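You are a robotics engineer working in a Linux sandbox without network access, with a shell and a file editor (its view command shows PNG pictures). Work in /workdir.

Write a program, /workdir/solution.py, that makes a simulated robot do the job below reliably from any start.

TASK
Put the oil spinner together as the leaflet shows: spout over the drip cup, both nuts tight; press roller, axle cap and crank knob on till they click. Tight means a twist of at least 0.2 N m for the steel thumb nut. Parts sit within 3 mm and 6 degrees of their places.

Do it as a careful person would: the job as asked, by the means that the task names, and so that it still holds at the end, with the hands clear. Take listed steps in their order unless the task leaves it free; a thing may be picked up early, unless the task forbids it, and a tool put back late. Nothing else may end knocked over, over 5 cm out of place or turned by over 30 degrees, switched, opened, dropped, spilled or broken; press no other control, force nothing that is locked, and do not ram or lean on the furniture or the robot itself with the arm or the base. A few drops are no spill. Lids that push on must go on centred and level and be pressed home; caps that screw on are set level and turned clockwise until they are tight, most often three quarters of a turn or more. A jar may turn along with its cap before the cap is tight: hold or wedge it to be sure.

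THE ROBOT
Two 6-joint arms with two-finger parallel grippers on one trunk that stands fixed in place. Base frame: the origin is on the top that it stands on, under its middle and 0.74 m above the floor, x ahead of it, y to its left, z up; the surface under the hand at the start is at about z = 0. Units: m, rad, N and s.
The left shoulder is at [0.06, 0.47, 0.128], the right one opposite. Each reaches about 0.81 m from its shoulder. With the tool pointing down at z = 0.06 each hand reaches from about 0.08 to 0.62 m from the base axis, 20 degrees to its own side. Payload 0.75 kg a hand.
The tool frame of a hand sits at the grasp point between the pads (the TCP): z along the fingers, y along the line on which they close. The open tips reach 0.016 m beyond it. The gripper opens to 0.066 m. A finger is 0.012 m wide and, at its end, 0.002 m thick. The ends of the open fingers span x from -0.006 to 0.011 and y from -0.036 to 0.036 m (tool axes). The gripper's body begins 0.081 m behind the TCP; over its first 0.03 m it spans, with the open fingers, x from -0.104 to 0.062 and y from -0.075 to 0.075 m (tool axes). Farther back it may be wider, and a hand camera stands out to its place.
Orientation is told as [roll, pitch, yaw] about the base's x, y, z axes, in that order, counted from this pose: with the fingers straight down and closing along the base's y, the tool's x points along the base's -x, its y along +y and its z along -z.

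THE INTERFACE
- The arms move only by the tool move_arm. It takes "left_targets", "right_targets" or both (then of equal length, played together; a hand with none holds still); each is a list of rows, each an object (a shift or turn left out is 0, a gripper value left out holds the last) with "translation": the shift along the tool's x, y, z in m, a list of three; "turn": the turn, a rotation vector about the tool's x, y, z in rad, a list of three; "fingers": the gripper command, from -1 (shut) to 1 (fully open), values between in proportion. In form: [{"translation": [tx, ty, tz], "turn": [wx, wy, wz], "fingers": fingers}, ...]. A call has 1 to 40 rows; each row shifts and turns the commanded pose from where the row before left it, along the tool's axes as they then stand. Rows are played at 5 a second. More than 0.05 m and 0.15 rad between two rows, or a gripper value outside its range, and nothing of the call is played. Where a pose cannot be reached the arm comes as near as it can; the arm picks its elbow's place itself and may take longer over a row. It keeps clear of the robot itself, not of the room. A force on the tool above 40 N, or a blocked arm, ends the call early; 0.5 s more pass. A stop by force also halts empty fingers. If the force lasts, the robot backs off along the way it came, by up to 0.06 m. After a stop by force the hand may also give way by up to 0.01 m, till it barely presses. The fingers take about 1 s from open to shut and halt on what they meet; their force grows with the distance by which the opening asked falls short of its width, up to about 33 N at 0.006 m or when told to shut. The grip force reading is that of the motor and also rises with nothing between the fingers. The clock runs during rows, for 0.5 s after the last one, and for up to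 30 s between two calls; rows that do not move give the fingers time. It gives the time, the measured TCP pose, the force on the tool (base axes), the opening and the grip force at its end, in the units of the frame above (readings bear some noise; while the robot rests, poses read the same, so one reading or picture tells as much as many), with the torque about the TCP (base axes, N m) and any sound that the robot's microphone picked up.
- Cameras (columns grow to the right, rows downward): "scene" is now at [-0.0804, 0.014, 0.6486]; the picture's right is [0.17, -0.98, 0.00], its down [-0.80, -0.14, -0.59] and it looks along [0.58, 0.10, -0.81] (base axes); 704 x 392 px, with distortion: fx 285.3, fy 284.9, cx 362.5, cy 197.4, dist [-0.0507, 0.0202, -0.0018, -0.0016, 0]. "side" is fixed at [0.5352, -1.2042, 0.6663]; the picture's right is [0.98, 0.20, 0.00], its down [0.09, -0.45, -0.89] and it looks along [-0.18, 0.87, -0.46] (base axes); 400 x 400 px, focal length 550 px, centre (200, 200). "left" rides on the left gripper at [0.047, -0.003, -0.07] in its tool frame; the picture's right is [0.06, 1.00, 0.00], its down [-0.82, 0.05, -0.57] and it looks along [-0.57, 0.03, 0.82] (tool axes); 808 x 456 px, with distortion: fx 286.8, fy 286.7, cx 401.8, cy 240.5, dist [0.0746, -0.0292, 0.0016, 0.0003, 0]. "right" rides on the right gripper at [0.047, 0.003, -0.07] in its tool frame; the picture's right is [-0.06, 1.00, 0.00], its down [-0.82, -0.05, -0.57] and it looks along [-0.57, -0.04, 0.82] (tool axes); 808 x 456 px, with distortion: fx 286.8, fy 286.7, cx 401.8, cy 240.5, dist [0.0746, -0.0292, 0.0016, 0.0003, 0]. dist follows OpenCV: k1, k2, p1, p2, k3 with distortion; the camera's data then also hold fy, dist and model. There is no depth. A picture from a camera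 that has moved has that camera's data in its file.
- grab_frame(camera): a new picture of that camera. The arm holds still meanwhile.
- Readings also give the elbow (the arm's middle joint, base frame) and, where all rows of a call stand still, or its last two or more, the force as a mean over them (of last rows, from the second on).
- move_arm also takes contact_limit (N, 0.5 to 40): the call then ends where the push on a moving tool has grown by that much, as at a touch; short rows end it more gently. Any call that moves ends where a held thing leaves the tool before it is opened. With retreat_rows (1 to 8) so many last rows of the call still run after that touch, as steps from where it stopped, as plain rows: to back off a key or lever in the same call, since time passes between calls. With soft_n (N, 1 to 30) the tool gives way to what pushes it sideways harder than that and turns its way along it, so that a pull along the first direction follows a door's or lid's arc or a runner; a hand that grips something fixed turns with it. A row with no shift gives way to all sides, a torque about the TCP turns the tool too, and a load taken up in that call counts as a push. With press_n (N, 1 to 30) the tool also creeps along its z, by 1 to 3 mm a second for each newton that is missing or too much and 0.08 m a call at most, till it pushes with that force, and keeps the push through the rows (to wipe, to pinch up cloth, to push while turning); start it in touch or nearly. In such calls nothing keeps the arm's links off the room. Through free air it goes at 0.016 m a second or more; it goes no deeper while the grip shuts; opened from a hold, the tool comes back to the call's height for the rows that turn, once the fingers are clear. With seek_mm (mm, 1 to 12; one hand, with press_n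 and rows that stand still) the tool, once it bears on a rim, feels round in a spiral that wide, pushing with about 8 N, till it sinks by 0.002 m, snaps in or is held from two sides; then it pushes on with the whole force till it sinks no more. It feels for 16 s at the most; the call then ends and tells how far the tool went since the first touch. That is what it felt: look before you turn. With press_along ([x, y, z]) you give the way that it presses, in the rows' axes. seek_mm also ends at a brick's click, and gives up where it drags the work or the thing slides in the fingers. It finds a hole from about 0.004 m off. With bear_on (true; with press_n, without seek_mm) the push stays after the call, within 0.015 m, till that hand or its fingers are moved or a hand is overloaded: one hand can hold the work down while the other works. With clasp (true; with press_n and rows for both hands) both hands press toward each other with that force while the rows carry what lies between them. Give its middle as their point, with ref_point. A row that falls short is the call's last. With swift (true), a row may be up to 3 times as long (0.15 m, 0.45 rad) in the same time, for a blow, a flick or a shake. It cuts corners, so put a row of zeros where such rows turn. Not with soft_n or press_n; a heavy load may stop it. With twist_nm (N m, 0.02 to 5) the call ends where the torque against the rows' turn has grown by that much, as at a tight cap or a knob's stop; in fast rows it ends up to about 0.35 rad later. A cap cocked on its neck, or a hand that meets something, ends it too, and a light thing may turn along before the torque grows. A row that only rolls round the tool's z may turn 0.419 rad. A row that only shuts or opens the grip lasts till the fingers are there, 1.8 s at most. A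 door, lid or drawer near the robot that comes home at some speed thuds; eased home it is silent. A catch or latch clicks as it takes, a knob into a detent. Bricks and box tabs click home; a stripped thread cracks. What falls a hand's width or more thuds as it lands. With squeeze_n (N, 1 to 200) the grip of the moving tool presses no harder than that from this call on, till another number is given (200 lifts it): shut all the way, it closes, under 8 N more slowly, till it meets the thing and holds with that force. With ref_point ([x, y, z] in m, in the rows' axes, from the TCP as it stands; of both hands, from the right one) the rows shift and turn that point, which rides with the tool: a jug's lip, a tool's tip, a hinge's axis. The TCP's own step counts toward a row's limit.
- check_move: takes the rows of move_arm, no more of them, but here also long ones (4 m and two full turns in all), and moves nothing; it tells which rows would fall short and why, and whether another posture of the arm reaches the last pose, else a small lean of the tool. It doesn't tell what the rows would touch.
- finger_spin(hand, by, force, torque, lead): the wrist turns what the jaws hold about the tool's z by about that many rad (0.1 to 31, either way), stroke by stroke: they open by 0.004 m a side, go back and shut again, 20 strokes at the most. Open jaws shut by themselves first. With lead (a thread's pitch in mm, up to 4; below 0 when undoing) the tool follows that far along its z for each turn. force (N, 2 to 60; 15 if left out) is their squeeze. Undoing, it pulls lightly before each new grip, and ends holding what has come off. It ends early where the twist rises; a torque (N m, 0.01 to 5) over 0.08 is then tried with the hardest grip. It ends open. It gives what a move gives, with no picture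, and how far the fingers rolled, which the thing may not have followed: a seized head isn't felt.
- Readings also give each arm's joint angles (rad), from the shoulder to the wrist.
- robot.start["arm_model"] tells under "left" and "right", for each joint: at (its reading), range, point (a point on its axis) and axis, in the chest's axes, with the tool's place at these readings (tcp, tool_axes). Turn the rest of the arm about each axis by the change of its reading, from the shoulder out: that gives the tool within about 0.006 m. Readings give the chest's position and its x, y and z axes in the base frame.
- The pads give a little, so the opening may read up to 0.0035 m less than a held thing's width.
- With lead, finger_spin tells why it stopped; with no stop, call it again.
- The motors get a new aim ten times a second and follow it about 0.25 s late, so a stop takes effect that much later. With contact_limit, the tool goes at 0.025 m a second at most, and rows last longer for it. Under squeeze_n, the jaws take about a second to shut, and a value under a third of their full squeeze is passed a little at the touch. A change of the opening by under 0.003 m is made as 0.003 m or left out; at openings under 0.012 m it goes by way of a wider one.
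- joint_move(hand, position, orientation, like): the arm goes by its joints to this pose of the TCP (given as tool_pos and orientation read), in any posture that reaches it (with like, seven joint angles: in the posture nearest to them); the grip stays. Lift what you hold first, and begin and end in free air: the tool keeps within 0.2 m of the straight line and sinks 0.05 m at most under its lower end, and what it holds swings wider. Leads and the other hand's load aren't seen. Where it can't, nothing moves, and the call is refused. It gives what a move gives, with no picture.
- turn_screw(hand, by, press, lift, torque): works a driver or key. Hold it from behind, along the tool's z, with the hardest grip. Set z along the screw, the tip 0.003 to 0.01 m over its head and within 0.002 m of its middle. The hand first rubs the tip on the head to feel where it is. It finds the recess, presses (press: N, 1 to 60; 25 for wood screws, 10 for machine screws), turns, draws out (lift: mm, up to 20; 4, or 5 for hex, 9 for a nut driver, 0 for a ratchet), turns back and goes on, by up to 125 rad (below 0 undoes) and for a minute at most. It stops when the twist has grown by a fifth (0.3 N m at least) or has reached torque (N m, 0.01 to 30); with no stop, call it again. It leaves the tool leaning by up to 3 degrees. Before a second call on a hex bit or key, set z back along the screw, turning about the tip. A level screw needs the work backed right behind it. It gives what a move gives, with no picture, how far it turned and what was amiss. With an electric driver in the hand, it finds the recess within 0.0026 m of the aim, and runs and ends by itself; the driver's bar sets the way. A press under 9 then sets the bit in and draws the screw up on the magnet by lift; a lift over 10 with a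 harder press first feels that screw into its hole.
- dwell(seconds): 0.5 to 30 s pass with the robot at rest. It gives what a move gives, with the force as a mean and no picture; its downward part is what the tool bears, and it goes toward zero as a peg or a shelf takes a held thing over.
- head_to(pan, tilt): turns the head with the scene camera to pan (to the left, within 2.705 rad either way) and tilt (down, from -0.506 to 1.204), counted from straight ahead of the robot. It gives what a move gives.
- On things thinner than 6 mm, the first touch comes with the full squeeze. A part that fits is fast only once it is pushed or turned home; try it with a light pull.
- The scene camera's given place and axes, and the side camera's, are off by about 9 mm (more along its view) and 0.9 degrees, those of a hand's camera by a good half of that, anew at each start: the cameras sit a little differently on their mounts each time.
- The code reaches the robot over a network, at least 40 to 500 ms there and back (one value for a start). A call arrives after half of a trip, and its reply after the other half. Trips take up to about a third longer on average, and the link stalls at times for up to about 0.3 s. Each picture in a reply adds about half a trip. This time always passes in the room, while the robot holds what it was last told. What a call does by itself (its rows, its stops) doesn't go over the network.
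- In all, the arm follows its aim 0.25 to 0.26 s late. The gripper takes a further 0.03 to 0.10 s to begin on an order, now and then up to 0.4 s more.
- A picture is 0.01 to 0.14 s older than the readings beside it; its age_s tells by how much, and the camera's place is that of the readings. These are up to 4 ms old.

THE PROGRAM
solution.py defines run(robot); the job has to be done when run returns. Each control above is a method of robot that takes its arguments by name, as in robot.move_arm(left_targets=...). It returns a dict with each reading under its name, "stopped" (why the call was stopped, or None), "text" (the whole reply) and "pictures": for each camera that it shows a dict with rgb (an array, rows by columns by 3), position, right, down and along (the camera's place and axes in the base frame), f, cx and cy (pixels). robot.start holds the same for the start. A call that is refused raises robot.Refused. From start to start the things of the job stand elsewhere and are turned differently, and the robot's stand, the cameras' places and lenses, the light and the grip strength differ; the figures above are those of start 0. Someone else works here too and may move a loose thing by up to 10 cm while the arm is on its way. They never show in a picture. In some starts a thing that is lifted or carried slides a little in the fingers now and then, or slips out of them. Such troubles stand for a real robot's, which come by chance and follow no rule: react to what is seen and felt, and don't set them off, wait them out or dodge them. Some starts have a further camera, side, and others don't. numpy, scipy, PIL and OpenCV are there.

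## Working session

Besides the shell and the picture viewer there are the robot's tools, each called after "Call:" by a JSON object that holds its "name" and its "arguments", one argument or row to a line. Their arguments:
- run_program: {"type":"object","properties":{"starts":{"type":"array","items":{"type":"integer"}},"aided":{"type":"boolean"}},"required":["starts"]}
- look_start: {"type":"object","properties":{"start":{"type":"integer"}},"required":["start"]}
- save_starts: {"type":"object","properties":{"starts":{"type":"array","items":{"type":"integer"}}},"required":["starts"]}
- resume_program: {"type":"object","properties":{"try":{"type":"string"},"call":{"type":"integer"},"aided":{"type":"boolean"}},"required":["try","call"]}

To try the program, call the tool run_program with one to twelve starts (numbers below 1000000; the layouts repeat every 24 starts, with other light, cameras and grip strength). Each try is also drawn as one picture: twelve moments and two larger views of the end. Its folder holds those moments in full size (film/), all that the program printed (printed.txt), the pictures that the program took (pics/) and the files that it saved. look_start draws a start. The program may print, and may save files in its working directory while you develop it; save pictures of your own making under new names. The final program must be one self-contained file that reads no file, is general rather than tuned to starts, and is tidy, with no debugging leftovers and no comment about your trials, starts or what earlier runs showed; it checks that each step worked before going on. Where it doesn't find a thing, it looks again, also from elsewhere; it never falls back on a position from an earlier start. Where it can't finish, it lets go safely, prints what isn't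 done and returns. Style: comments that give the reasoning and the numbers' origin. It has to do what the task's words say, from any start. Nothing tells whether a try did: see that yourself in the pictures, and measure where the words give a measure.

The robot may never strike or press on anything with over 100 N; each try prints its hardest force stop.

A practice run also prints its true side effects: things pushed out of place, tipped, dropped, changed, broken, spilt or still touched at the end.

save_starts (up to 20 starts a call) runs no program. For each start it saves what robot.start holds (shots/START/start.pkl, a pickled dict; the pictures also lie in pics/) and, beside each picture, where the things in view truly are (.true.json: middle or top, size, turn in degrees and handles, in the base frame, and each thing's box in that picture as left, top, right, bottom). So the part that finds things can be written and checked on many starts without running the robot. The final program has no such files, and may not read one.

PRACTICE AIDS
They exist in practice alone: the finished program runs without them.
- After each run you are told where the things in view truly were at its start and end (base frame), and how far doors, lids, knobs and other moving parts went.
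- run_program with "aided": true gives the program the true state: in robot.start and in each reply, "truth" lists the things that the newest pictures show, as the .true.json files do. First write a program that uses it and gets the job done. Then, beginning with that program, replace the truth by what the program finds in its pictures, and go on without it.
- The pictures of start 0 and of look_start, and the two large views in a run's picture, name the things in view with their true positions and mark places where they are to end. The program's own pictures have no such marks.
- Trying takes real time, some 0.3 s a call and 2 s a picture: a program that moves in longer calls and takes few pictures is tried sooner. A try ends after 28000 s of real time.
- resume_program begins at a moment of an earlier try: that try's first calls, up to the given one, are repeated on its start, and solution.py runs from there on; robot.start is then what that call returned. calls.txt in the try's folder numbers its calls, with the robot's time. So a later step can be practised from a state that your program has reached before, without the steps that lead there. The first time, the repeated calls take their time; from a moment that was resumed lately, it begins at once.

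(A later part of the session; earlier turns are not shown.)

View /workdir/runs/057_start79/film.png

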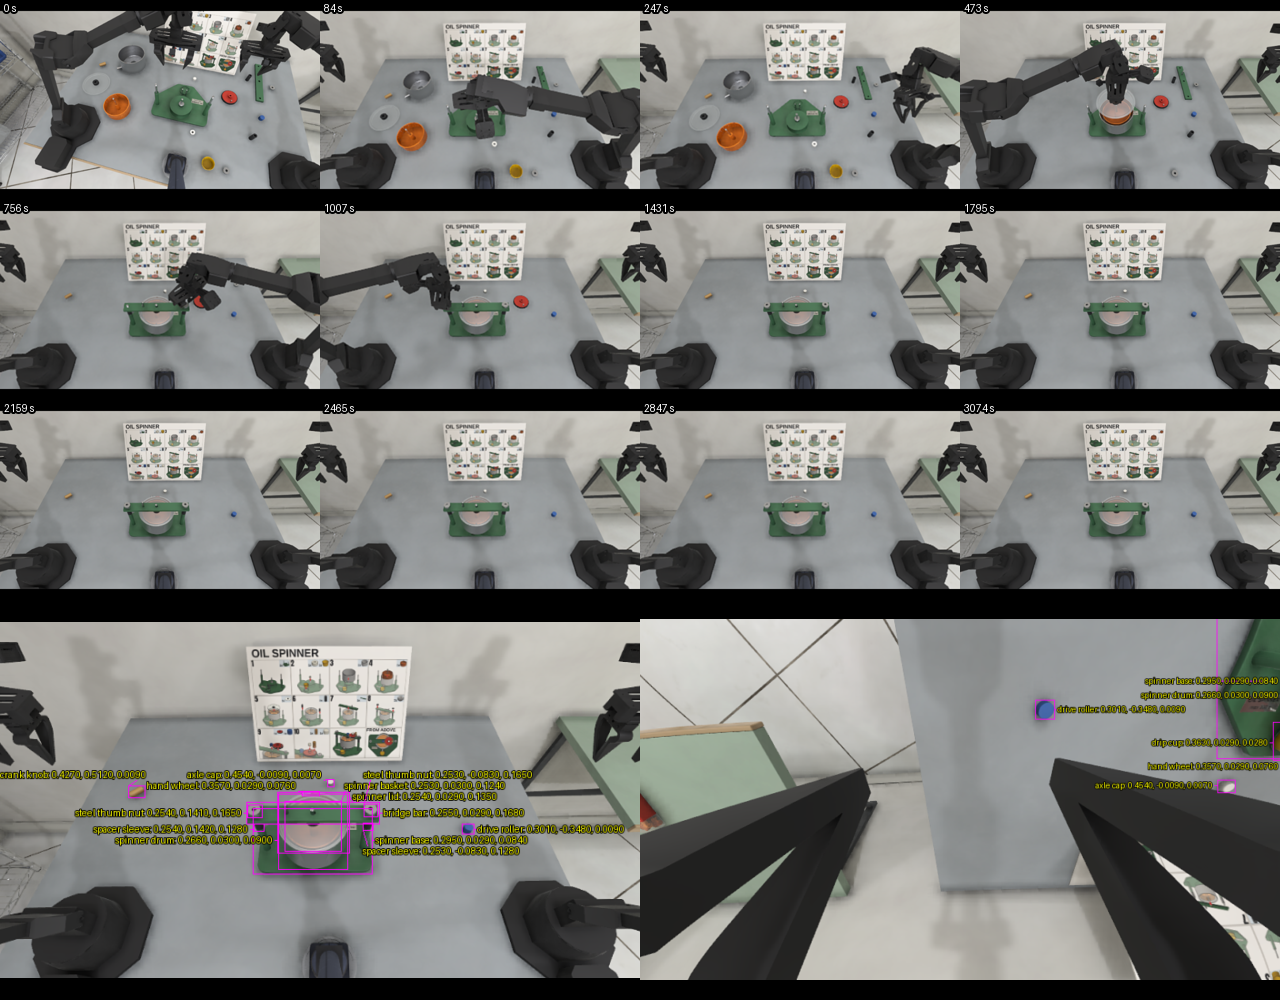

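```bash
cd /workdir; wc -l src/*.py; cat src/d_find.py
```

```text
   118 src/a_head.py
   290 src/b_shapes.py
   166 src/c_vision.py
   337 src/d_find.py
   270 src/e_arm.py
   379 src/f_plan.py
   374 src/g_bench.py
   672 src/h_job.py
    12 src/i_run.py
  2618 total
# ---------------------------------------------------------------- finding things

# The bounds of each colour's tint (see View.tint), from pictures of the parts in many lights.
COLOURS = {"green": [(-1.2, -0.6, -0.5), (0.3, -0.15, -0.08)], "blue": [(-1.2, -0.6, 0.15), (0.3, -0.1, 0.8)],
           "red": [(-1.2, 0.68, -0.35), (0.3, 1.6, 0.1)], "orange": [(-1.2, 0.33, -1.2), (0.3, 0.75, -0.25)],
           "tan": [(-0.7, 0.08, -0.5), (0.6, 0.32, -0.14)], "yellow": [(-1.4, 0.05, -3), (0.3, 0.4, -0.5)],
           "black": [(-3, -0.06, -0.06), (-0.55, 0.06, 0.06)], "white": [(0, -0.05, -0.08), (0.9, 0.06, 0.05)],
           "steel": [(-0.65, -0.05, -0.05), (0.4, 0.05, 0.05)]}

# The table is mapped from straight above, at the heights where the parts have their top edges.
CELL = 2 * MM
MAP_X, MAP_Y = np.arange(-0.02, 0.72, CELL), np.arange(-0.62, 0.68, CELL)
MAP_LEVELS = np.array([12, 26, 42, 80]) * MM
CONVINCING = 0.3    # the merit from which a thing counts as seen
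CERTAIN = 0.55      # and the one that shadows and other things do not reach
FALL_RANGE = 0.13   # how far from under the hand a fallen part is looked for in every pose
LENIENT = 3.5       # how much more the colour of a thing that is expected may differ: shadows and reflections


@dataclass(eq=False)
class Thing:
    part: Part
    pose: np.ndarray         # in the room while it is loose, in the tool's frame while held, else in the base's
    merit: float = 1.0       # how well the pictures bear it out, from 0 to 1
    oriented: bool = True    # false until its mark has been seen
    sure: bool = False       # whether it has been found again, beyond doubt, where a near view had missed it

    @property
    def middle(self):
        return apply(self.pose, (0, 0, self.part.height / 2))

    @property
    def lean(self):
        return round(lean_of(self.pose) / LYING) * LYING

    @property
    def askew(self):
        """Whether it leans on something, so that its lean is only roughly known."""
        return abs(lean_of(self.pose) - self.lean) > 1.5 * DEG

    @property
    def bottom(self):
        return apply(self.pose, self.part.body.cloud)[:, Z].min()


def likeness(tint, colour, slack=1.0):
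    low, high = np.float32(COLOURS[colour])
    beyond = np.maximum(np.maximum((low - tint) / np.float32([slack, 1, 1]), tint - high), 0)    # shadows darken
    return np.exp(-((beyond / np.float32([0.15, 0.05, 0.05]) / slack) ** 2).sum(-1))


class Map:
    """The views' tints, projected onto one level and blended; near and steep views count most."""

    def __init__(self, views, level, screen=None):
        points = np.column_stack(grid(MAP_X[::4], MAP_Y[::4], [level]))
        fine = np.stack(np.meshgrid(np.arange(len(MAP_Y)) / 4, np.arange(len(MAP_X)) / 4), -1).astype(np.float32)
        total, weights = 0, 1e-3
        for view in views:
            eye, local = view.pose[:3, 3], apply(inv(view.pose), points)
            weight = view.shows(local) * ((eye[Z] - level) / length(local) ** 2) ** 3
            if screen:
                weight[weight > 0] *= ~screen.hides(eye, points[weight > 0])
            coarse = np.c_[view.project(local), weight].reshape(len(MAP_X[::4]), -1, 3).astype(np.float32)
            coarse[..., 2] = cv2.erode(coarse[..., 2], np.ones((3, 3)))
            coarse = cv2.remap(coarse, fine, None, cv2.INTER_LINEAR, borderMode=cv2.BORDER_REPLICATE)
            total = total + coarse[..., 2:] * cv2.remap(view.tint, coarse[..., :2].copy(), None, cv2.INTER_LINEAR)
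            weights = weights + coarse[..., 2:]
        self.tint = total / weights

    @cached_property
    def edges(self):
        """The products of the slopes, scaled so that a clear edge gives 1 across itself and 0 along itself."""
        x, y = np.gradient(self.tint, axis=(0, 1))
        products = np.array([(x * x).sum(-1), 2 * (x * y).sum(-1), (y * y).sum(-1)])
        return products / (products[0] + products[2] + 0.04 ** 2)

    @staticmethod
    def mean_over(image, points, weights=1.0):
        """For each cell, the mean of the image over the points laid out round that cell."""
        cells = np.round(points[:, :2] / CELL).astype(int)
        half = abs(cells).max()
        kernel = np.zeros((2 * half + 1, 2 * half + 1), np.float32)
        np.add.at(kernel, tuple((cells + half).T), weights / len(points))
        return cv2.filter2D(image, -1, kernel, borderType=cv2.BORDER_CONSTANT)

    def filled(self, face, colour, poses):
        """For each cell, how much of the face has the colour in the best of the poses, and which pose that is."""
        coloured = likeness(self.tint, colour)
        scores = [self.mean_over(coloured, apply(pose, face)) for pose in poses]
        return np.max(scores, 0), np.argmax(scores, 0)

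    def outlined(self, body):
        """For each cell, how much of the upright body's outline lies along edges."""
        points, tangents = body.outline(np.array([0, 0, 9.0]), 2 / CELL)
        x, y, _ = tangents.T
        return sum(self.mean_over(image, points, weights) for image, weights in zip(self.edges, (y * y, -x * y, x * x)))


def peaks(scores, count):
    """The highest cells that lie 20 mm apart, if they come near the best: their indices and their shifts."""
    scores = cv2.GaussianBlur(scores, (0, 0), 1)
    scores = scores * (scores >= cv2.dilate(scores, np.ones((21, 21))))
    cells = [np.unravel_index(k, scores.shape) for k in np.argsort(-scores, None)[:count]]
    return [(cell, shift(MAP_X[cell[0]], MAP_Y[cell[1]])) for cell in cells if scores[cell] > max(0.6 * scores.max(), 0.1)]


def nearest_views(views, point, count):
    """The views that show the point largest and from most nearly above."""
    views = [view for view in views if view.shows(apply(inv(view.pose), [point]))[0]]
    return sorted(views, key=lambda view: length(view.pose[:3, 3] - point) ** 2 / (view.pose[Z, 3] - point[Z]))[:count]


def merit_of(view, part, found, others, slack):
    """How far a fit is borne out by edges and colour, from 0 to 1; it is less where little of the part shows."""
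    eye, face = view.pose[:3, 3], apply(found.pose, part.face)
    face = apply(inv(view.pose), face[~others.joined([(part.body, found.pose)]).hides(eye, face)])
    colours = likeness(view.sample(view.tint, view.project(face[view.shows(face)])), part.colour, slack)
    whole = len(part.body.outline(apply(inv(found.pose), eye), view.density(found.pose))[0])
    return found.support * colours.sum() / (len(colours) + 1) * min(found.count / min(0.6 * whole, 60), 1)


def weigh(view, thing, others, doubt, slack=LENIENT, height=0.2):
    """The thing as one view shows it, when its place is known to within doubt, and its height as given (mm)."""
    part = thing.part
    has_heading = part is BAR or thing.lean == LYING
    yaws = span(-1, 1, 0.34) * (4 if part is BAR else 12) * DEG if has_heading else [0]
    x, y, yaw = grid(*[span(-doubt, doubt, doubt / 6) * MM] * 2, yaws)
    pose = view.best_motion(part.body, thing.pose, about(thing.middle, shift(x, y) @ spin(Z, yaw)), others)
    spread = (2, 2, 2, 4, 4, 1.5) if thing.askew else (0.01, 0.01, 5 if has_heading else 0.01, 4, 4, height)
    found = fit([view], part.body, pose, spread, others, reach=4)
    return Thing(part, found.pose, merit_of(view, part, found, others, slack), thing.oriented)


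def mark_outlines(thing, mark, turns, eye, density, others):
    """What the eye would see of the thing's mark after each of the turns: points, tangents, the turn's number."""
    part, found = thing.part, []
    for number, pose in enumerate(thing.pose @ turns):
        points, tangents = mark.outline(apply(inv(pose), eye), density)
        found.append(np.c_[apply(pose, points), tangents @ pose[:3, :3].T, np.full(len(points), number)])
    found = np.vstack(found)
    found = found[~others.joined([(part.body, thing.pose)]).hides(eye, found[:, :3])]
    return found[:, :3], found[:, 3:6], found[:, 6].astype(int)


def edge_votes(view, thing, others):
    """For each of the thing's turns: above 0 if its mark would lie on edges, below if it would lie on none."""
    part, density = thing.part, view.density(thing.pose)
    points, tangents, numbers = mark_outlines(thing, part.mark, part.turns, view.pose[:3, 3], density, others)
    shown = view.shows(apply(inv(view.pose), points))
    pixels, normals = view.trace(points[shown], tangents[shown])
    whole = len(part.mark.outline(np.array([0, 0, -1.0]), density)[0])
    return np.bincount(numbers[shown], view.contrast(view.tones, pixels, 1.5 * normals) - 0.7, len(part.turns)) / whole


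def hole_votes(view, thing, others):
    """For each end of a push-on part: up to 1 if it is darker in the middle, down to -1 if it is plain.

    The logs of brightness differ by 0.5 and more at a hole, by under 0.05 at a plain end. A part that was fitted
    the wrong way round is off by up to 3 mm along its axis, so the hole is looked for at several places.
    """
    votes, eye = np.zeros(2), view.pose[:3, 3]
    places = shift(*grid([-MM, 0, MM], [-MM, 0, MM], span(-2, 3, 1) * MM))
    probes = apply(places, np.vstack([ring(1.3 * MM, 0, 8)[0], ring(6.2 * MM, 0, 16)[0]])).reshape(-1, 3)
    for end, pose in enumerate(thing.pose @ thing.part.turns):
        local, facing = apply(inv(view.pose) @ pose, probes), unit(pose[:3, 3] - eye) @ pose[:3, Z]
        if facing > 0.25 and view.shows(local).all() and not others.hides(eye, apply(pose, probes)).any():
            light = view.sample(view.tint[..., 0], view.project(local)).reshape(len(places), -1)
            darker = (np.percentile(light[:, 8:], 10, axis=1) - light[:, :8].mean(1)).max()
            width = 7 * MM * facing * view.focal[0] / length(pose[:3, 3] - eye)    # of the hole, in pixels
            votes[end] = min(width / 6, 1) ** 2 * np.clip(darker / 0.2 - 1, -1, 1)
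    return votes


def orient(thing, views, others):
    """Turns the thing so that its mark lies where the views show it. Gives the turns that are still open."""
    part, votes, sights = thing.part, [np.zeros(len(thing.part.turns))], [None]
    for view in views:
        seen = weigh(view, thing, others, 3)
        if seen.merit > CONVINCING:
            votes.append((hole_votes if part.mark is HOLE else edge_votes)(view, seen, others))
            sights.append((view, seen))
    scores = np.sum(votes, 0)
    best = scores.argmax()
    turns = inv(part.turns[best]) @ part.turns
    rivals = (length(step_of(turns)[:, :3]) > 25 * DEG) & (scores > scores[best] - 0.25)
    # Where a mark may be at any angle, not seeing it elsewhere does not tell just where it is.
    thing.pose, thing.oriented = thing.pose @ part.turns[best], not rivals.any() and (len(turns) == 2 or scores[best] > 0.1)
    note("orient", part.name, np.array(votes)[1:, best], scores[length(step_of(turns)[:, :3]) > 25 * DEG].max())
    clearest = sights[np.array(votes)[:, best].argmax()]
    if thing.oriented and clearest and part.turns is ANY_YAW:
        view, seen = clearest
        thing.pose = fit([view], part.body, seen.pose @ part.turns[best], (0.01, 0.01, 2, 1, 1, 0.5), others, reach=3).pose
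    return np.vstack([EYE[None], turns[rivals]])


def overlap(one, other):
    """Whether two things would be in the same place."""
    plans = [cKDTree(apply(thing.pose, thing.part.body.cloud)[:, :2]) for thing in (one, other)]
    return min(plans[0].query(other.middle[:2])[0], plans[1].query(one.middle[:2])[0]) < 9 * MM


def find(parts, views, known, screen, tumbled):
    """Things for as many of the parts as the views show, apart from the known bodies (body, pose).

    Colour and outline on the map propose places; fitting the part to the best views of each decides.
    """
    maps, others, proposals = {}, Body().joined(known), []
    taken = cKDTree(np.vstack([apply(pose, body.cloud) for body, pose in known]))
    free = taken.query(np.column_stack(grid(MAP_X[::2], MAP_Y[::2], [0.012])), distance_upper_bound=8 * MM)[0] > 1
    free = cv2.resize(free.reshape(len(MAP_X[::2]), -1).astype(np.float32), (len(MAP_Y), len(MAP_X)))
    for part in dict.fromkeys(parts):
        for lean in part.rests[:2 if part in tumbled else 1]:
            yaws = np.arange(0, 180, 7.5 if part is BAR else 20) if part is BAR or lean == LYING else np.zeros(1)
            poses = spin(Z, yaws * DEG) @ part.resting(lean)
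            level = abs(MAP_LEVELS - apply(poses[0], part.face)[:, Z].max() + 3 * MM).argmin()
            if level not in maps:
                maps[level] = Map(views, MAP_LEVELS[level], screen)
            scores, which = maps[level].filled(part.face, part.colour, poses)
            if len(poses) == 1:
                scores *= maps[level].outlined(part.body)
            for cell, place in peaks(scores * free, 5):
                thing = Thing(part, place @ poses[which[cell]], oriented=part.mark is None)
                seen = sorted((weigh(view, thing, others, 7, 1) for view in nearest_views(views, thing.middle, 3)),
                              key=lambda thing: -thing.merit)
                if seen:
                    seen[0].merit = np.mean([thing.merit for thing in seen[:2]])
                    proposals.append(seen[0])
    found, wanted = [], list(parts)
    for thing in sorted(proposals, key=lambda thing: -thing.merit):
        if thing.merit > CONVINCING and thing.part in wanted and not any(overlap(thing, other) for other in found):
            wanted.remove(thing.part)
            found.append(thing)
    return found


def rests_near(part, known, screen, near):
    """The ways in which a fallen part could rest on the known bodies: turns about its centre, and places for each.

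    At each place and turn it is lowered till it touches; it would stay where no slight turn lets it sink further.
    """
    cell, step = (3 * MM, 15 * DEG) if part.radius < 20 * MM else (6 * MM, 11.25 * DEG)
    count, margin = int(FALL_RANGE / cell), int(length(part.body.cloud - part.centre).max() / cell) + 1
    points = np.vstack([apply(pose, body.surface(0.7 * cell)) for body, pose in known])
    cells = np.round((points - near)[:, :2] / cell).astype(int)
    inside = (abs(cells) <= count + margin).all(1)
    ground = np.zeros((2 * (count + margin) + 1,) * 2, np.float32)
    np.maximum.at(ground, tuple(cells[inside].T + count + margin), points[inside, Z])
    shifted = sliding_window_view(ground, (2 * count + 1,) * 2)
    x, y = grid(*[np.arange(-count, count + 1) * cell] * 2)
    in_the_open = ~screen.hides(near + (0, 0, 9), np.c_[near[X] + x, near[Y] + y, 0 * x])
    # Upside down, the other parts look the same or cannot be taken.
    leans = np.array([spin(Z, way) @ spin(Y, lean) @ spin(Z, -way)
                      for lean in span(0, UPTURNED if part in (CUP, NUT) else LYING, step)
                      for way in np.linspace(0, 2 * np.pi, int(2 * np.pi * np.sin(lean) / step) + 1, endpoint=False)])
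    alike = leans[:, :3, Z] @ leans[:, :3, Z].T > np.cos(1.5 * step)
    for yaw in np.arange(0, 180, 7.5 if part is BAR else 180) * DEG:
        turns, heights = leans @ spin(Z, yaw) @ shift(*-part.centre), []
        for cloud in apply(turns, part.body.cloud).astype(np.float32):
            under = shifted[tuple(np.round(cloud[:, :2] / cell).astype(int).T + margin)]
            heights.append((under - cloud[:, Z, None, None]).max(0).ravel())
        heights = np.array(heights)
        for turn, height, neighbours in zip(turns, heights, alike):
            stays = in_the_open & (height < heights[neighbours].min(0) + 0.3 * MM)
            if stays.any():
                yield turn, np.c_[near[X] + x, near[Y] + y, height][stays]


def rate_rests(part, views, rests):
    """The poses of the rests, sorted by the contrast along their outline and the colour within it."""
    blur, rated = 1.2 if part.radius < 20 * MM else 2.5, []
    images = [(cv2.GaussianBlur(view.tones, (0, 0), blur), likeness(view.tint, part.colour, 2)) for view in views]
    for turn, places in rests:
        typical, poses, scores = shift(*places.mean(0)) @ turn, shift(*places.T) @ turn, []
        for view, (tones, colour) in zip(views, images):
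            eye, face = apply(inv(typical), view.pose[:3, 3]), part.face[::len(part.face) // 40 + 1]
            points, tangents = (some[::len(some) // 40 + 1] for some in part.body.outline(eye, view.density(typical)))
            normals = view.trace(apply(typical, points), tangents @ turn[:3, :3].T)[1]
            outline, inside = (view.project(apply(inv(view.pose) @ poses, some))
                               for some in (points, face[~part.body.hides(eye, face)]))
            coloured = view.sample(colour, inside).sum(1) / (inside.shape[1] + 1)
            scores.append(coloured * view.contrast(tones, outline, 1.5 * blur * normals).mean(1))
        scores = np.sort(scores, 0)[-3:].mean(0)    # it may be hidden in the other views
        rated += [(scores[k], poses[k]) for k in np.argsort(-scores)[:8]]
    return [pose for _, pose in sorted(rated, key=lambda rest: -rest[0])]


def find_fallen(part, views, known, screen, near):
    """The part, in whatever pose it has come to rest near a point, as a list of one thing or none."""
    others, tried, found = screen.joined(known), [], []

    def fitted(pose, spread, bonus=0.0):
        pose = fit(views, part.body, pose, spread, others, reach=9, pivot=shift(*apply(pose, part.centre))).pose
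        merits = [merit_of(view, part, fit([view], part.body, pose, (0.3, 0.3, 0.3, 1, 1, 1), others, reach=3), others, 2)
                  for view in views]
        note("      rest", np.mean(sorted(merits)[-3:]) + bonus, apply(pose, (0, 0, part.height / 2)) / MM, lean_of(pose) / DEG, bonus, np.array(merits))
        return Thing(part, pose, np.mean(sorted(merits)[-3:]) + bonus, part.mark is None)

    for pose in rate_rests(part, views, rests_near(part, known, screen, near)):
        face = apply(pose, part.face)
        if len(tried) < 20 and all(tree.query(face)[0].max() > 3 * MM + part.radius / 12 for tree in tried):
            tried.append(cKDTree(face))
            found.append(fitted(pose, (8, 8, 8, 5, 5, 5)))
            if not Thing(part, pose).askew:    # the likelier rest, whose lean and height are known exactly
                found.append(fitted(pose, (0.01, 0.01, 8, 5, 5, 0.3), 0.08))
    return sorted((thing for thing in found if thing.merit > CONVINCING + 0.1), key=lambda thing: -thing.merit)[:1]


def find_base(view, body):
    """The best fit of the base, with what is fitted to it, to a green plate in the view."""
    poses, plate = spin(Z, np.arange(0, 360, 10) * DEG), Body(BASE.shapes[0][0]).surface(6 * MM)
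    scores, which = Map([view], 12 * MM).filled(plate, "green", poses)
    x, y, yaw = grid(*[span(-18, 18, 3) * MM] * 2, span(-9, 9, 1.5) * DEG)
    fits = [Fit(EYE, 0.0, 0, EYE)]
    for cell, place in peaks(scores, 2):
        middle = apply(place @ poses[which[cell]], plate.mean(0))
        for turn in HEADINGS[::6]:    # the plate's plan alone hardly tells its sides apart
            pose = about(middle, spin(Z, turn)) @ place @ poses[which[cell]]
            pose = view.best_motion(body, pose, about(middle, shift(x, y) @ spin(Z, yaw)), blur=1.5)
            fits.append(fit([view], body, pose, (0.7, 0.7, 5, 15, 15, 8), reach=6))
    note("base fits", np.array([f.support for f in fits]))
    return max(fits, key=lambda found: found.support)


def find_leaflet(view):
    """The leaflet, which faces the robot: the place of its sheet that is bright inside and has the table before it."""
    x, y = grid(span(0.3, 0.66, 0.004), span(-0.3, 0.3, 0.006))
    along, across = grid(span(4, 304, 20) * MM, span(-204, 204, 34) * MM)
    inside = apply(SHEET.pose, np.c_[along, across, 0 * along])
    border = inside[(along < 5 * MM) | ((abs(across) > 200 * MM) & (along < 0.09))]
    outside = border + np.where(border[:, :1] < 5 * MM, (-10 * MM, 0, -8 * MM), np.sign(border * (0, 1, 0)) * 14 * MM)
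    light = [view.sample(view.tint[..., 0], view.project(apply(inv(view.pose) @ shift(x, y), points)))
             for points in (border, outside)]
    best = np.clip(light[0] - light[1], -0.3, 0.3).mean(1).argmax()
    return shift(x[best], y[best])
```

```bash
cd /workdir; cat src/g_bench.py
```

```text
# ---------------------------------------------------------------- the bench

# How far off the arms may be, from the robot's description: the shoulder's frame, the joints' zeros, the camera.
ERROR_SPREAD = np.repeat([0.3 * DEG, 4 * MM, 2.5 * DEG, 2.5 * DEG, 0.6 * DEG, 5 * MM], 3)
SIGHT = unit(np.array([-0.36, 0, 0.93]))    # tool frame: the middle of what the open fingers leave in view
CALIBRATION_VIEWS = 8

# Places (x, y) that the left hand looks at to see its half of the table, and then to see behind things.
LOOKOUTS = [(0.5, 0.05), (0.52, 0.33), (0.32, 0.3), (0.1, 0.2)]
FURTHER_LOOKOUTS = [(0.2, 0.02), (0.4, 0.18), (0.6, 0.22), (0.45, 0.48), (0.26, 0.46), (0.1, 0.33)]


def whitener(weight, turn, place):
    """Scales a pose's error to unit size, given a fit's weight and what no picture can better."""
    floor = np.diag(np.repeat([turn, place], 3) ** 2)
    return np.linalg.cholesky(np.linalg.inv(np.linalg.inv(weight + np.eye(6)) + floor)).T


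class Bench:
    """The robot at its table, and what is known of the things on it."""

    def __init__(self, robot):
        self.link = Link(robot)
        self.arms = [Arm(self.link, side) for side in ("left", "right")]
        self.base = self.leaflet = None
        self.head = None    # where the head's camera truly is, once the survey is over
        self.loose, self.fitted = [], []
        self.last_seen = np.array([0.3, 0.0, 0.0])    # where a search for a lost part begins
        self.tumbled = set()                          # the parts that may have fallen over
        self.vanished = []                            # things that a near view did not bear out
        self.robot_cloud = ROBOT.surface(12 * MM)

    def things(self, without=None):
        """Bodies and poses (room) of all that is on the table."""
        return ([(BASE, self.base)] + [(t.part.body, self.base @ t.pose) for t in self.fitted if t is not without]
                + [(t.part.body, t.pose) for t in self.loose if t is not without])

    def assembly(self, without=None):
        """The base and what is fitted to it, as one body."""
        return BASE.joined([(thing.part.body, thing.pose) for thing in self.fitted if thing is not without])

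    @property
    def fixtures(self):
        return [(LEAFLET, self.leaflet), (ROBOT, EYE)]

    def around(self, thing=None):
        """All that could hide the thing, as one body."""
        return Body().joined(self.things(thing) + self.fixtures)

    def room(self, without=None, things=None):
        clouds = [apply(pose, body.cloud) for body, pose in things or self.things(without)]
        return Room(np.vstack(clouds + [self.robot_cloud, apply(self.leaflet @ SHEET.pose, SHEET.surface(15 * MM))]),
                    apply(self.leaflet, (LEAFLET_DEPTH, 0, 0))[X])

    # ------------------------------------------------------------ getting about

    def home(self, arm):
        """Joint angles at which the arm is out of the other's way and hides nothing from the head."""
        return arm.solve(arm.root @ shift(0.2, 0, 0.19) @ DOWNWARD)[0]

    def travel(self, arm, goal, opening=None):
        """Takes the hand, and what it holds, to the joint angles by a free way; the other arm makes room first."""
        for other in self.arms:
            if other is not arm and abs(other.angles - self.home(other)).max() > 10 * DEG:
                self.follow_way(other, self.home(other))
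        self.follow_way(arm, goal, opening)

    def approach(self, arm, goal, lift, opening=None, slanted=False):
        """Takes the hand to a place above the goal."""
        self.travel(arm, arm.solve(raised(goal, lift, slanted))[0], opening)
        arm.errand = goal, lift, slanted

    def go_home(self):
        for arm in self.arms:
            self.follow_way(arm, self.home(arm))

    def follow_way(self, arm, goal, opening=None):
        if arm.adrift:
            with suppress(Mishap):    # it is refused near the robot itself; the guess will do to get away
                arm.take_aim()
        load = arm.held and Hull.round_load(arm.held.part, arm.held.pose)
        stations = self.room().way(arm, goal, max(arm.opening, opening or 0), load)
        if stations is None:
            raise Mishap(f"no free way for the {arm.side} hand")
        if len(stations) > 1:
            arm.drive(arm.swept(stations, 0.7 if load else 1.0), opening=opening)

    def viewpoints(self, arm, point, distances, height=0.0):
        """Free joint angles from which the hand's camera has the point in the clear, and the camera's places."""
        bearing = np.arctan2(*(point - arm.root[:3, 3])[1::-1])
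        heading, tilt, roll, distance = grid(bearing + span(-120, 120, 20) * DEG, span(-30, 45, 15) * DEG,
                                             span(-30, 30, 15) * DEG, distances)
        hands = spin(Z, heading) @ spin(Y, -tilt) @ spin(X, roll) @ DOWNWARD
        eyes = point - distance[:, None] * (hands[:, :3, :3] @ SIGHT)
        hands[:, :3, 3] = eyes - hands[:, :3, :3] @ arm.mount[:3, 3]
        angles, spare = arm.solve(hands)
        usable = (spare > 10 * MM) & (abs(angles[:, 3]) < 1.0) & (hands[:, Z, 3] > height)
        gaps, heights = self.room().gap(arm, angles[usable], FULL_OPENING)
        usable[usable] = (gaps > FAR_ENOUGH - MM) & (heights > 50 * MM)
        return angles[usable], eyes[usable]

    # ------------------------------------------------------------ the arms' errors

    def sight_fingers(self, arm):
        """Where the fingers are, seen from the hand's camera; this tells how the camera sits on the hand."""
        view = arm.look()
        view.pose, view.mount = arm.mount, None
        fingers = Body(*[Wire(*edge) for side in (-1, 1) for edge in finger_edges(view.opening, side)])
        roll, x, y, z = grid(span(-2, 2, 1) * DEG, *[span(-9, 9, 1.5) * MM] * 3)
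        light = view.tones[..., 0]
        outlines = np.maximum(light, 0.7 * np.median(light[:150]))    # blots out the edges within the dark fingers
        pose = view.best_motion(fingers, EYE, shift(x, y, z) @ spin(Z, roll), image=outlines, blur=1.5)
        found = fit([view], fingers, pose, (2, 2, 2, 10, 10, 10), reach=6, pivot=EYE)
        return [(inv(view.pose) @ found.pose, whitener(found.weight, 0.05 * DEG, 0.15 * MM))] * int(found.support > 0.6)

    def sight_base(self, view, doubt):
        """The base as the view shows it, when the camera may point wrong by doubt (degrees)."""
        green = view.tones[..., 2] - 1.5 * view.tones[..., 1]
        pitch, yaw, roll = grid(*[span(-doubt, doubt, 0.8) * DEG] * 2, span(-doubt / 2, doubt / 2, 2) * DEG)
        motions = view.pose @ spin(X, pitch) @ spin(Y, yaw) @ spin(Z, roll) @ inv(view.pose)
        pose = view.best_motion(BASE, self.base, motions, image=green, blur=2)
        return fit([view], BASE, pose, (5, 5, 5, 30, 30, 30), reach=12)

    def calibrate(self):
        """Measures both arms' errors and the base's place by looking at the base from many postures."""
        fingers, sights, views = {arm: [] for arm in self.arms}, {arm: [] for arm in self.arms}, []
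        for arm in self.arms:
            for opening in (45 * MM, 25 * MM, FULL_OPENING):
                arm.grip(opening)
                fingers[arm] += self.sight_fingers(arm)
                self.solve_errors(fingers, sights)
        for arm in self.arms:
            # High enough to clear the posts (168 mm) even with the errors still unknown.
            angles, _ = self.viewpoints(arm, apply(self.base, (0, -0.03, 0.04)), (0.27, 0.36), height=0.22)
            chosen = [angles[length(angles - angles.mean(0)).argmin()]]
            while len(chosen) < CALIBRATION_VIEWS + 4:    # unlike postures, and some to spare
                chosen.append(angles[length((angles[:, None] - chosen) * [2, 2, 1.5, 1, 1, 0.5]).min(1).argmax()])
            spare = chosen[CALIBRATION_VIEWS:]
            for goal in chosen[:1] + sorted(chosen[1:CALIBRATION_VIEWS], key=lambda goal: goal[5]) + spare:
                if len(sights[arm]) < CALIBRATION_VIEWS:
                    self.travel(arm, goal)
                    view = arm.look()
                    found = self.sight_base(view, (12, 7, 4)[min(len(sights[arm]), 2)])
                    note("sight", arm.side, found.support, found.count, step_of(inv(self.base) @ found.pose) / np.repeat([DEG, MM], 3))
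                    if found.support > 0.5 and found.count > 100:
                        scale = whitener(found.weight, 0.07 * DEG, 0.4 * MM)
                        sights[arm].append((view.angles, inv(view.pose) @ found.pose, scale))
                        self.solve_errors(fingers, sights)
                    views.append((arm, view))
            if len(sights[arm]) < CALIBRATION_VIEWS - 3:
                raise Mishap(f"the {arm.side} hand's camera does not make out the base")
        if self.solve_errors(fingers, sights) > 1.6:    # twice the usual
            raise Mishap("the sights of the base do not agree")
        for arm, view in views:
            arm.place_view(view)
        return [view for _, view in views]

    def solve_errors(self, fingers, sights):
        """The arms' errors and the base's place on the table that explain all sights best; gives the misfit."""
        def misfit(values):
            base = shift(*values[:2]) @ spin(Z, values[2])
            result = [(values[:3] - start[:3]) / [0.1, 0.1, 0.3]]
            for arm, errors in zip(self.arms, values[3:].reshape(2, -1)):
                arm.set_errors(errors)
                result += [errors / ERROR_SPREAD] + [scale @ step_of(arm.mount @ seen) for seen, scale in fingers[arm]]
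                if sights[arm]:
                    angles, seen, scale = map(np.array, zip(*sights[arm]))
                    stray = step_of(about(-base[:3, 3], arm.pose_at(angles) @ arm.mount @ seen @ inv(base)))
                    result.append((scale @ stray[..., None]).ravel())
            return np.concatenate(result)

        start = np.r_[self.base[:2, 3], yaw_of(self.base), self.arms[0].errors, self.arms[1].errors]
        values = least_squares(misfit, start, loss="soft_l1", f_scale=2, x_scale=0.01, max_nfev=30).x
        self.base = shift(*values[:2]) @ spin(Z, values[2])
        note("solve", np.sqrt(np.mean(misfit(values) ** 2)))
        return np.sqrt(np.mean(np.minimum(misfit(values) ** 2, 16)))    # a single bad sight is outvoted

    # ------------------------------------------------------------ keeping track of the base

    def track_base(self, views, screen, least=2 * MM):
        """Follows the base, which slides if a hand pushes it; gives whether the views make it out.

        Only the base's own edges count, as the parts on it have play. One close view places it to about a
        millimetre, which is no better than it is known; so a change of less than least is let be.
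        """
        others, spread = screen.joined(self.things()[1:]), (0.01, 0.01, 0.5, 2, 2, 0.5)
        found = fit(views, BASE, self.base, spread, others, reach=4)
        if found.support < 0.5 and found.count > 100:
            x, y, yaw = grid(*[span(-10, 10, 1.5) * MM] * 2, span(-4, 4, 1) * DEG)
            pose = views[0].best_motion(BASE, self.base, about(self.base[:3, 3], shift(x, y) @ spin(Z, yaw)), others)
            other = fit(views, BASE, pose, spread, others, reach=4)
            note("   wide base", found.support, other.support)
            found = other if other.support > found.support + 0.15 else found
        seen = found.support > 0.4 and found.support * found.count > 55
        posts = [(-POST * MM, 0, 0), (POST * MM, 0, 0)]
        moved = length(apply(flattened(found.pose), posts) - apply(self.base, posts)).max()
        note("base", found.support, found.count, step_of(inv(self.base) @ found.pose)[2:] / [DEG, MM, MM, MM], moved / MM)
        if seen and moved > least:
            note("BASE MOVED", moved / MM)
            self.base = flattened(found.pose)
        return seen

    def spot_base(self):
        """Follows the base with the head's camera if it is far from where it was; gives whether it is."""
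        scene = View(self.link.picture("scene"))
        scene.pose = self.head
        here = fit([scene], self.assembly(), self.base, (0.1, 0.1, 0.5, 1.5, 1.5, 1), reach=2)
        there = here if here.support > 0.55 else find_base(scene, self.assembly())
        note("spot", here.support, there.support)
        moved = there.support > max(here.support + 0.15, 0.3)
        self.base = flattened(there.pose) if moved else self.base
        return moved

    def follow_base(self):
        """Makes sure where the base is: roughly with the head's camera, finely with those of the empty hands."""
        self.spot_base()
        views = [view for arm in self.arms for view in self.look_at(arm, apply(self.base, (0, -0.04, 0)), 0.23)]
        if views:
            self.track_base(views, Body(), 0.8 * MM)

    # ------------------------------------------------------------ looking for things

    def look_at(self, arm, point, height=0.13):
        """Views (one, or none) of a point from as nearly above as may be, with the hand over the tallest part."""
        angles, eyes = self.viewpoints(arm, point, (max(0.3, height + 0.14),), height)
        if not len(angles):
            return []
        price = -2 * unit(eyes - point)[:, Z] + 0.15 * length(angles - arm.angles) + 0.2 * length(angles[:, 3::2])
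        self.travel(arm, angles[price.argmin()], FULL_OPENING)
        return [arm.look()]

    def lookouts(self, places):
        return [(arm, np.array([x, side * y, 0])) for arm, side in zip(self.arms[::-1], (-1, 1)) for x, y in places]

    def spot_parts(self, parts, views):
        """Things for those of the parts that the views show."""
        found = find(parts, views, self.things() + self.fixtures, Body().joined(self.fixtures[:1]), self.tumbled)
        for thing in found:
            note("found", thing.part.name, thing.merit, thing.middle, thing.lean)
            if thing.part in (BAR, WHEEL, ROLLER, CAP) and thing.lean == UPRIGHT:    # marks that show from above
                others = [(other.part.body, other.pose) for other in found if other is not thing]
                orient(thing, nearest_views(views, thing.middle, 3), self.around().joined(others))
        return found

    def survey(self, parts):
        """Finds the base and the leaflet with the head's camera, then the arms' errors, then the parts."""
        for arm in self.arms if self.base is None else []:    # at the start the hands are high above everything
            arm.take_aim()
            arm.drive(arm.swept([arm.angles, self.home(arm)]))
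        for pan, tilt in ((0.0, 0.95), (0.3, 0.8), (-0.3, 0.8), (0.0, 1.15)):
            self.link.call("head_to", pan=pan, tilt=tilt)
            scene = View(self.link.picture("scene"))
            found = find_base(scene, BASE)
            if found.support > 0.45:
                break
        else:
            raise Mishap("the spinner's base is nowhere to be seen")
        self.base, self.loose, eye = flattened(found.pose), [], inv(found.pose) @ scene.pose
        scene.pose = self.base @ eye    # the base tells how the head's camera truly points
        self.leaflet = find_leaflet(scene)
        views = self.calibrate()
        scene.pose = self.base @ eye
        self.leaflet = find_leaflet(scene)
        for arm, point in self.lookouts(LOOKOUTS):
            views += self.look_at(arm, point)
        self.loose = self.spot_parts(parts, views)
        self.head = scene.pose

    def look_round(self, point):
        """Views of a point from five unlike sides, with the hands above anything that may lie on the spinner."""
        places = [(arm, angles, unit(eye - point)) for arm in self.arms
                  for angles, eye in zip(*self.viewpoints(arm, point, (0.28, 0.36), 0.23))]
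        if not places:
            return []
        sides = np.array([side for _, _, side in places]) + RANDOM.normal(0, 0.05, (len(places), 3))
        chosen = [sides[:, Z].argmax()]
        while len(chosen) < 5:
            chosen.append((length(sides[:, None] - sides[chosen]).min(1) * sides[:, Z]).argmax())
        views = []
        for arm, angles, _ in sorted((places[k] for k in chosen), key=lambda place: (place[0].side, place[1][5])):
            self.travel(arm, angles, FULL_OPENING)
            views.append(arm.look())
        return views

    def lose(self, part, place):
        self.tumbled.add(part)
        self.last_seen = place

    def hunt(self, part, near):
        """The part in whatever pose it lies near a point, as a list of one thing or none."""
        views = self.look_round(np.r_[near[:2], 0.05])
        dump("hunt", views, [part], near, self.things(), self.leaflet)
        return find_fallen(part, views, self.things(), Body().joined(self.fixtures), near) if views else []

    def sightings(self, parts):
        """Things for the parts, first from where one was last seen and then from farther and farther away."""
        near = self.last_seen
        for part in self.tumbled.intersection(parts):
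            yield from self.hunt(part, near)
        nearest = min(self.arms, key=lambda arm: length(arm.root[:3, 3] - near))
        places = sorted(self.lookouts(LOOKOUTS + FURTHER_LOOKOUTS), key=lambda place: length(place[1] - near))
        for arm, point in [(nearest, near * (1, 1, 0))] + places:
            views = self.look_at(arm, point) if parts else []
            for thing in self.spot_parts(parts, views) if views else []:
                yield from (thing.part in self.tumbled and self.hunt(thing.part, thing.middle)) or [thing]

    def search(self, parts):
        """Adds the parts to the loose things. A faint one, or one that has misled before, waits for a better."""
        doubtful = []
        for thing in self.sightings(parts):
            note("sighted", thing.part.name, thing.merit, thing.middle, lean_of(thing.pose) / DEG, thing.askew)
            misled = sum(length(other.middle - thing.middle) < 9 * MM for other in self.vanished if other.part is thing.part)
            worth, thing.sure = thing.merit - 0.15 * misled, misled > 0 and thing.merit > CERTAIN
            if worth < CERTAIN:
                doubtful.append((worth, thing))
            elif thing.part in parts:
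                parts.remove(thing.part)
                self.loose.append(thing)
        for _, thing in sorted(doubtful, key=lambda doubt: -doubt[0]):
            if thing.part in parts and not any(overlap(thing, other) for other in self.loose):
                parts.remove(thing.part)
                self.loose.append(thing)
        self.tumbled.update(parts)

    def look_closely(self, thing, mark, turns, others):
        """A view from where a mark on the thing would show best, over the turns that it may have."""
        turns, choices = turns[::len(turns) // 12 + 1], []
        for arm in self.arms:
            angles, eyes = self.viewpoints(arm, thing.middle, np.array([0.14, 0.18, 0.23]) + thing.part.radius)
            for k in RANDOM.permutation(len(eyes))[:160]:
                seen = len(mark_outlines(thing, mark, turns, eyes[k], 500, others)[0]) / length(eyes[k] - thing.middle)
                effort = 1 + 0.04 * length(angles[k] - arm.angles) + 0.1 * abs(angles[k, 3])
                choices.append((seen / effort, arm, angles[k]))
        if not choices:
            raise Mishap(f"no hand gets a view of the {thing.part.name}")
        _, arm, angles = max(choices, key=lambda choice: choice[0])
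        self.travel(arm, angles, FULL_OPENING)
        return arm.look()

    def inspect(self, thing):
        """Looks at the thing from one side after another until it is plain which way it faces."""
        views, turns = [], thing.part.turns
        for _ in range(5):
            views.append(self.look_closely(thing, thing.part.mark, turns, self.around(thing)))
            self.measure(thing, views[-1])
            turns = orient(thing, views, self.around(thing))
            if thing.oriented:
                return
        raise Mishap(f"cannot tell which way the {thing.part.name} faces")

    def measure(self, thing, view):
        """Corrects a loose thing's place from a near view, or forgets it if it is no longer there."""
        others = self.around(thing)
        if len(view.outline(thing.part.body, thing.pose, others)[0]) > 30:
            large = thing.part.radius > 50 * MM    # its size tells the distance better than the table's height does
            seen = weigh(view, thing, others, 8, height=1.5 if large else 0.2)
            note("measure", thing.part.name, seen.merit, (seen.middle - thing.middle) / MM)
            show(view, [(thing.part.body, seen.pose)])
            # The farther off the best fit lies, the likelier it is one to a shadow.
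            if seen.merit < CONVINCING * (0.7 + length(seen.middle - thing.middle) / (10 * MM)):
                if thing.sure:
                    return
                self.tumbled.update(other.part for other in self.vanished if other.part is thing.part)
                self.loose.remove(thing)
                self.vanished.append(thing)
                self.last_seen = thing.middle
                raise Mishap(f"the {thing.part.name} is no longer where it was")
            thing.pose = seen.pose
            if thing.part.mark is HOLE: note("   hole", hole_votes(view, thing, others))
            if thing.oriented and thing.part.mark is HOLE and np.diff(hole_votes(view, thing, others)) > 0.6:
                thing.pose = thing.pose @ thing.part.turns[1]
                raise Mishap(f"the {thing.part.name} lies the other way round")
```

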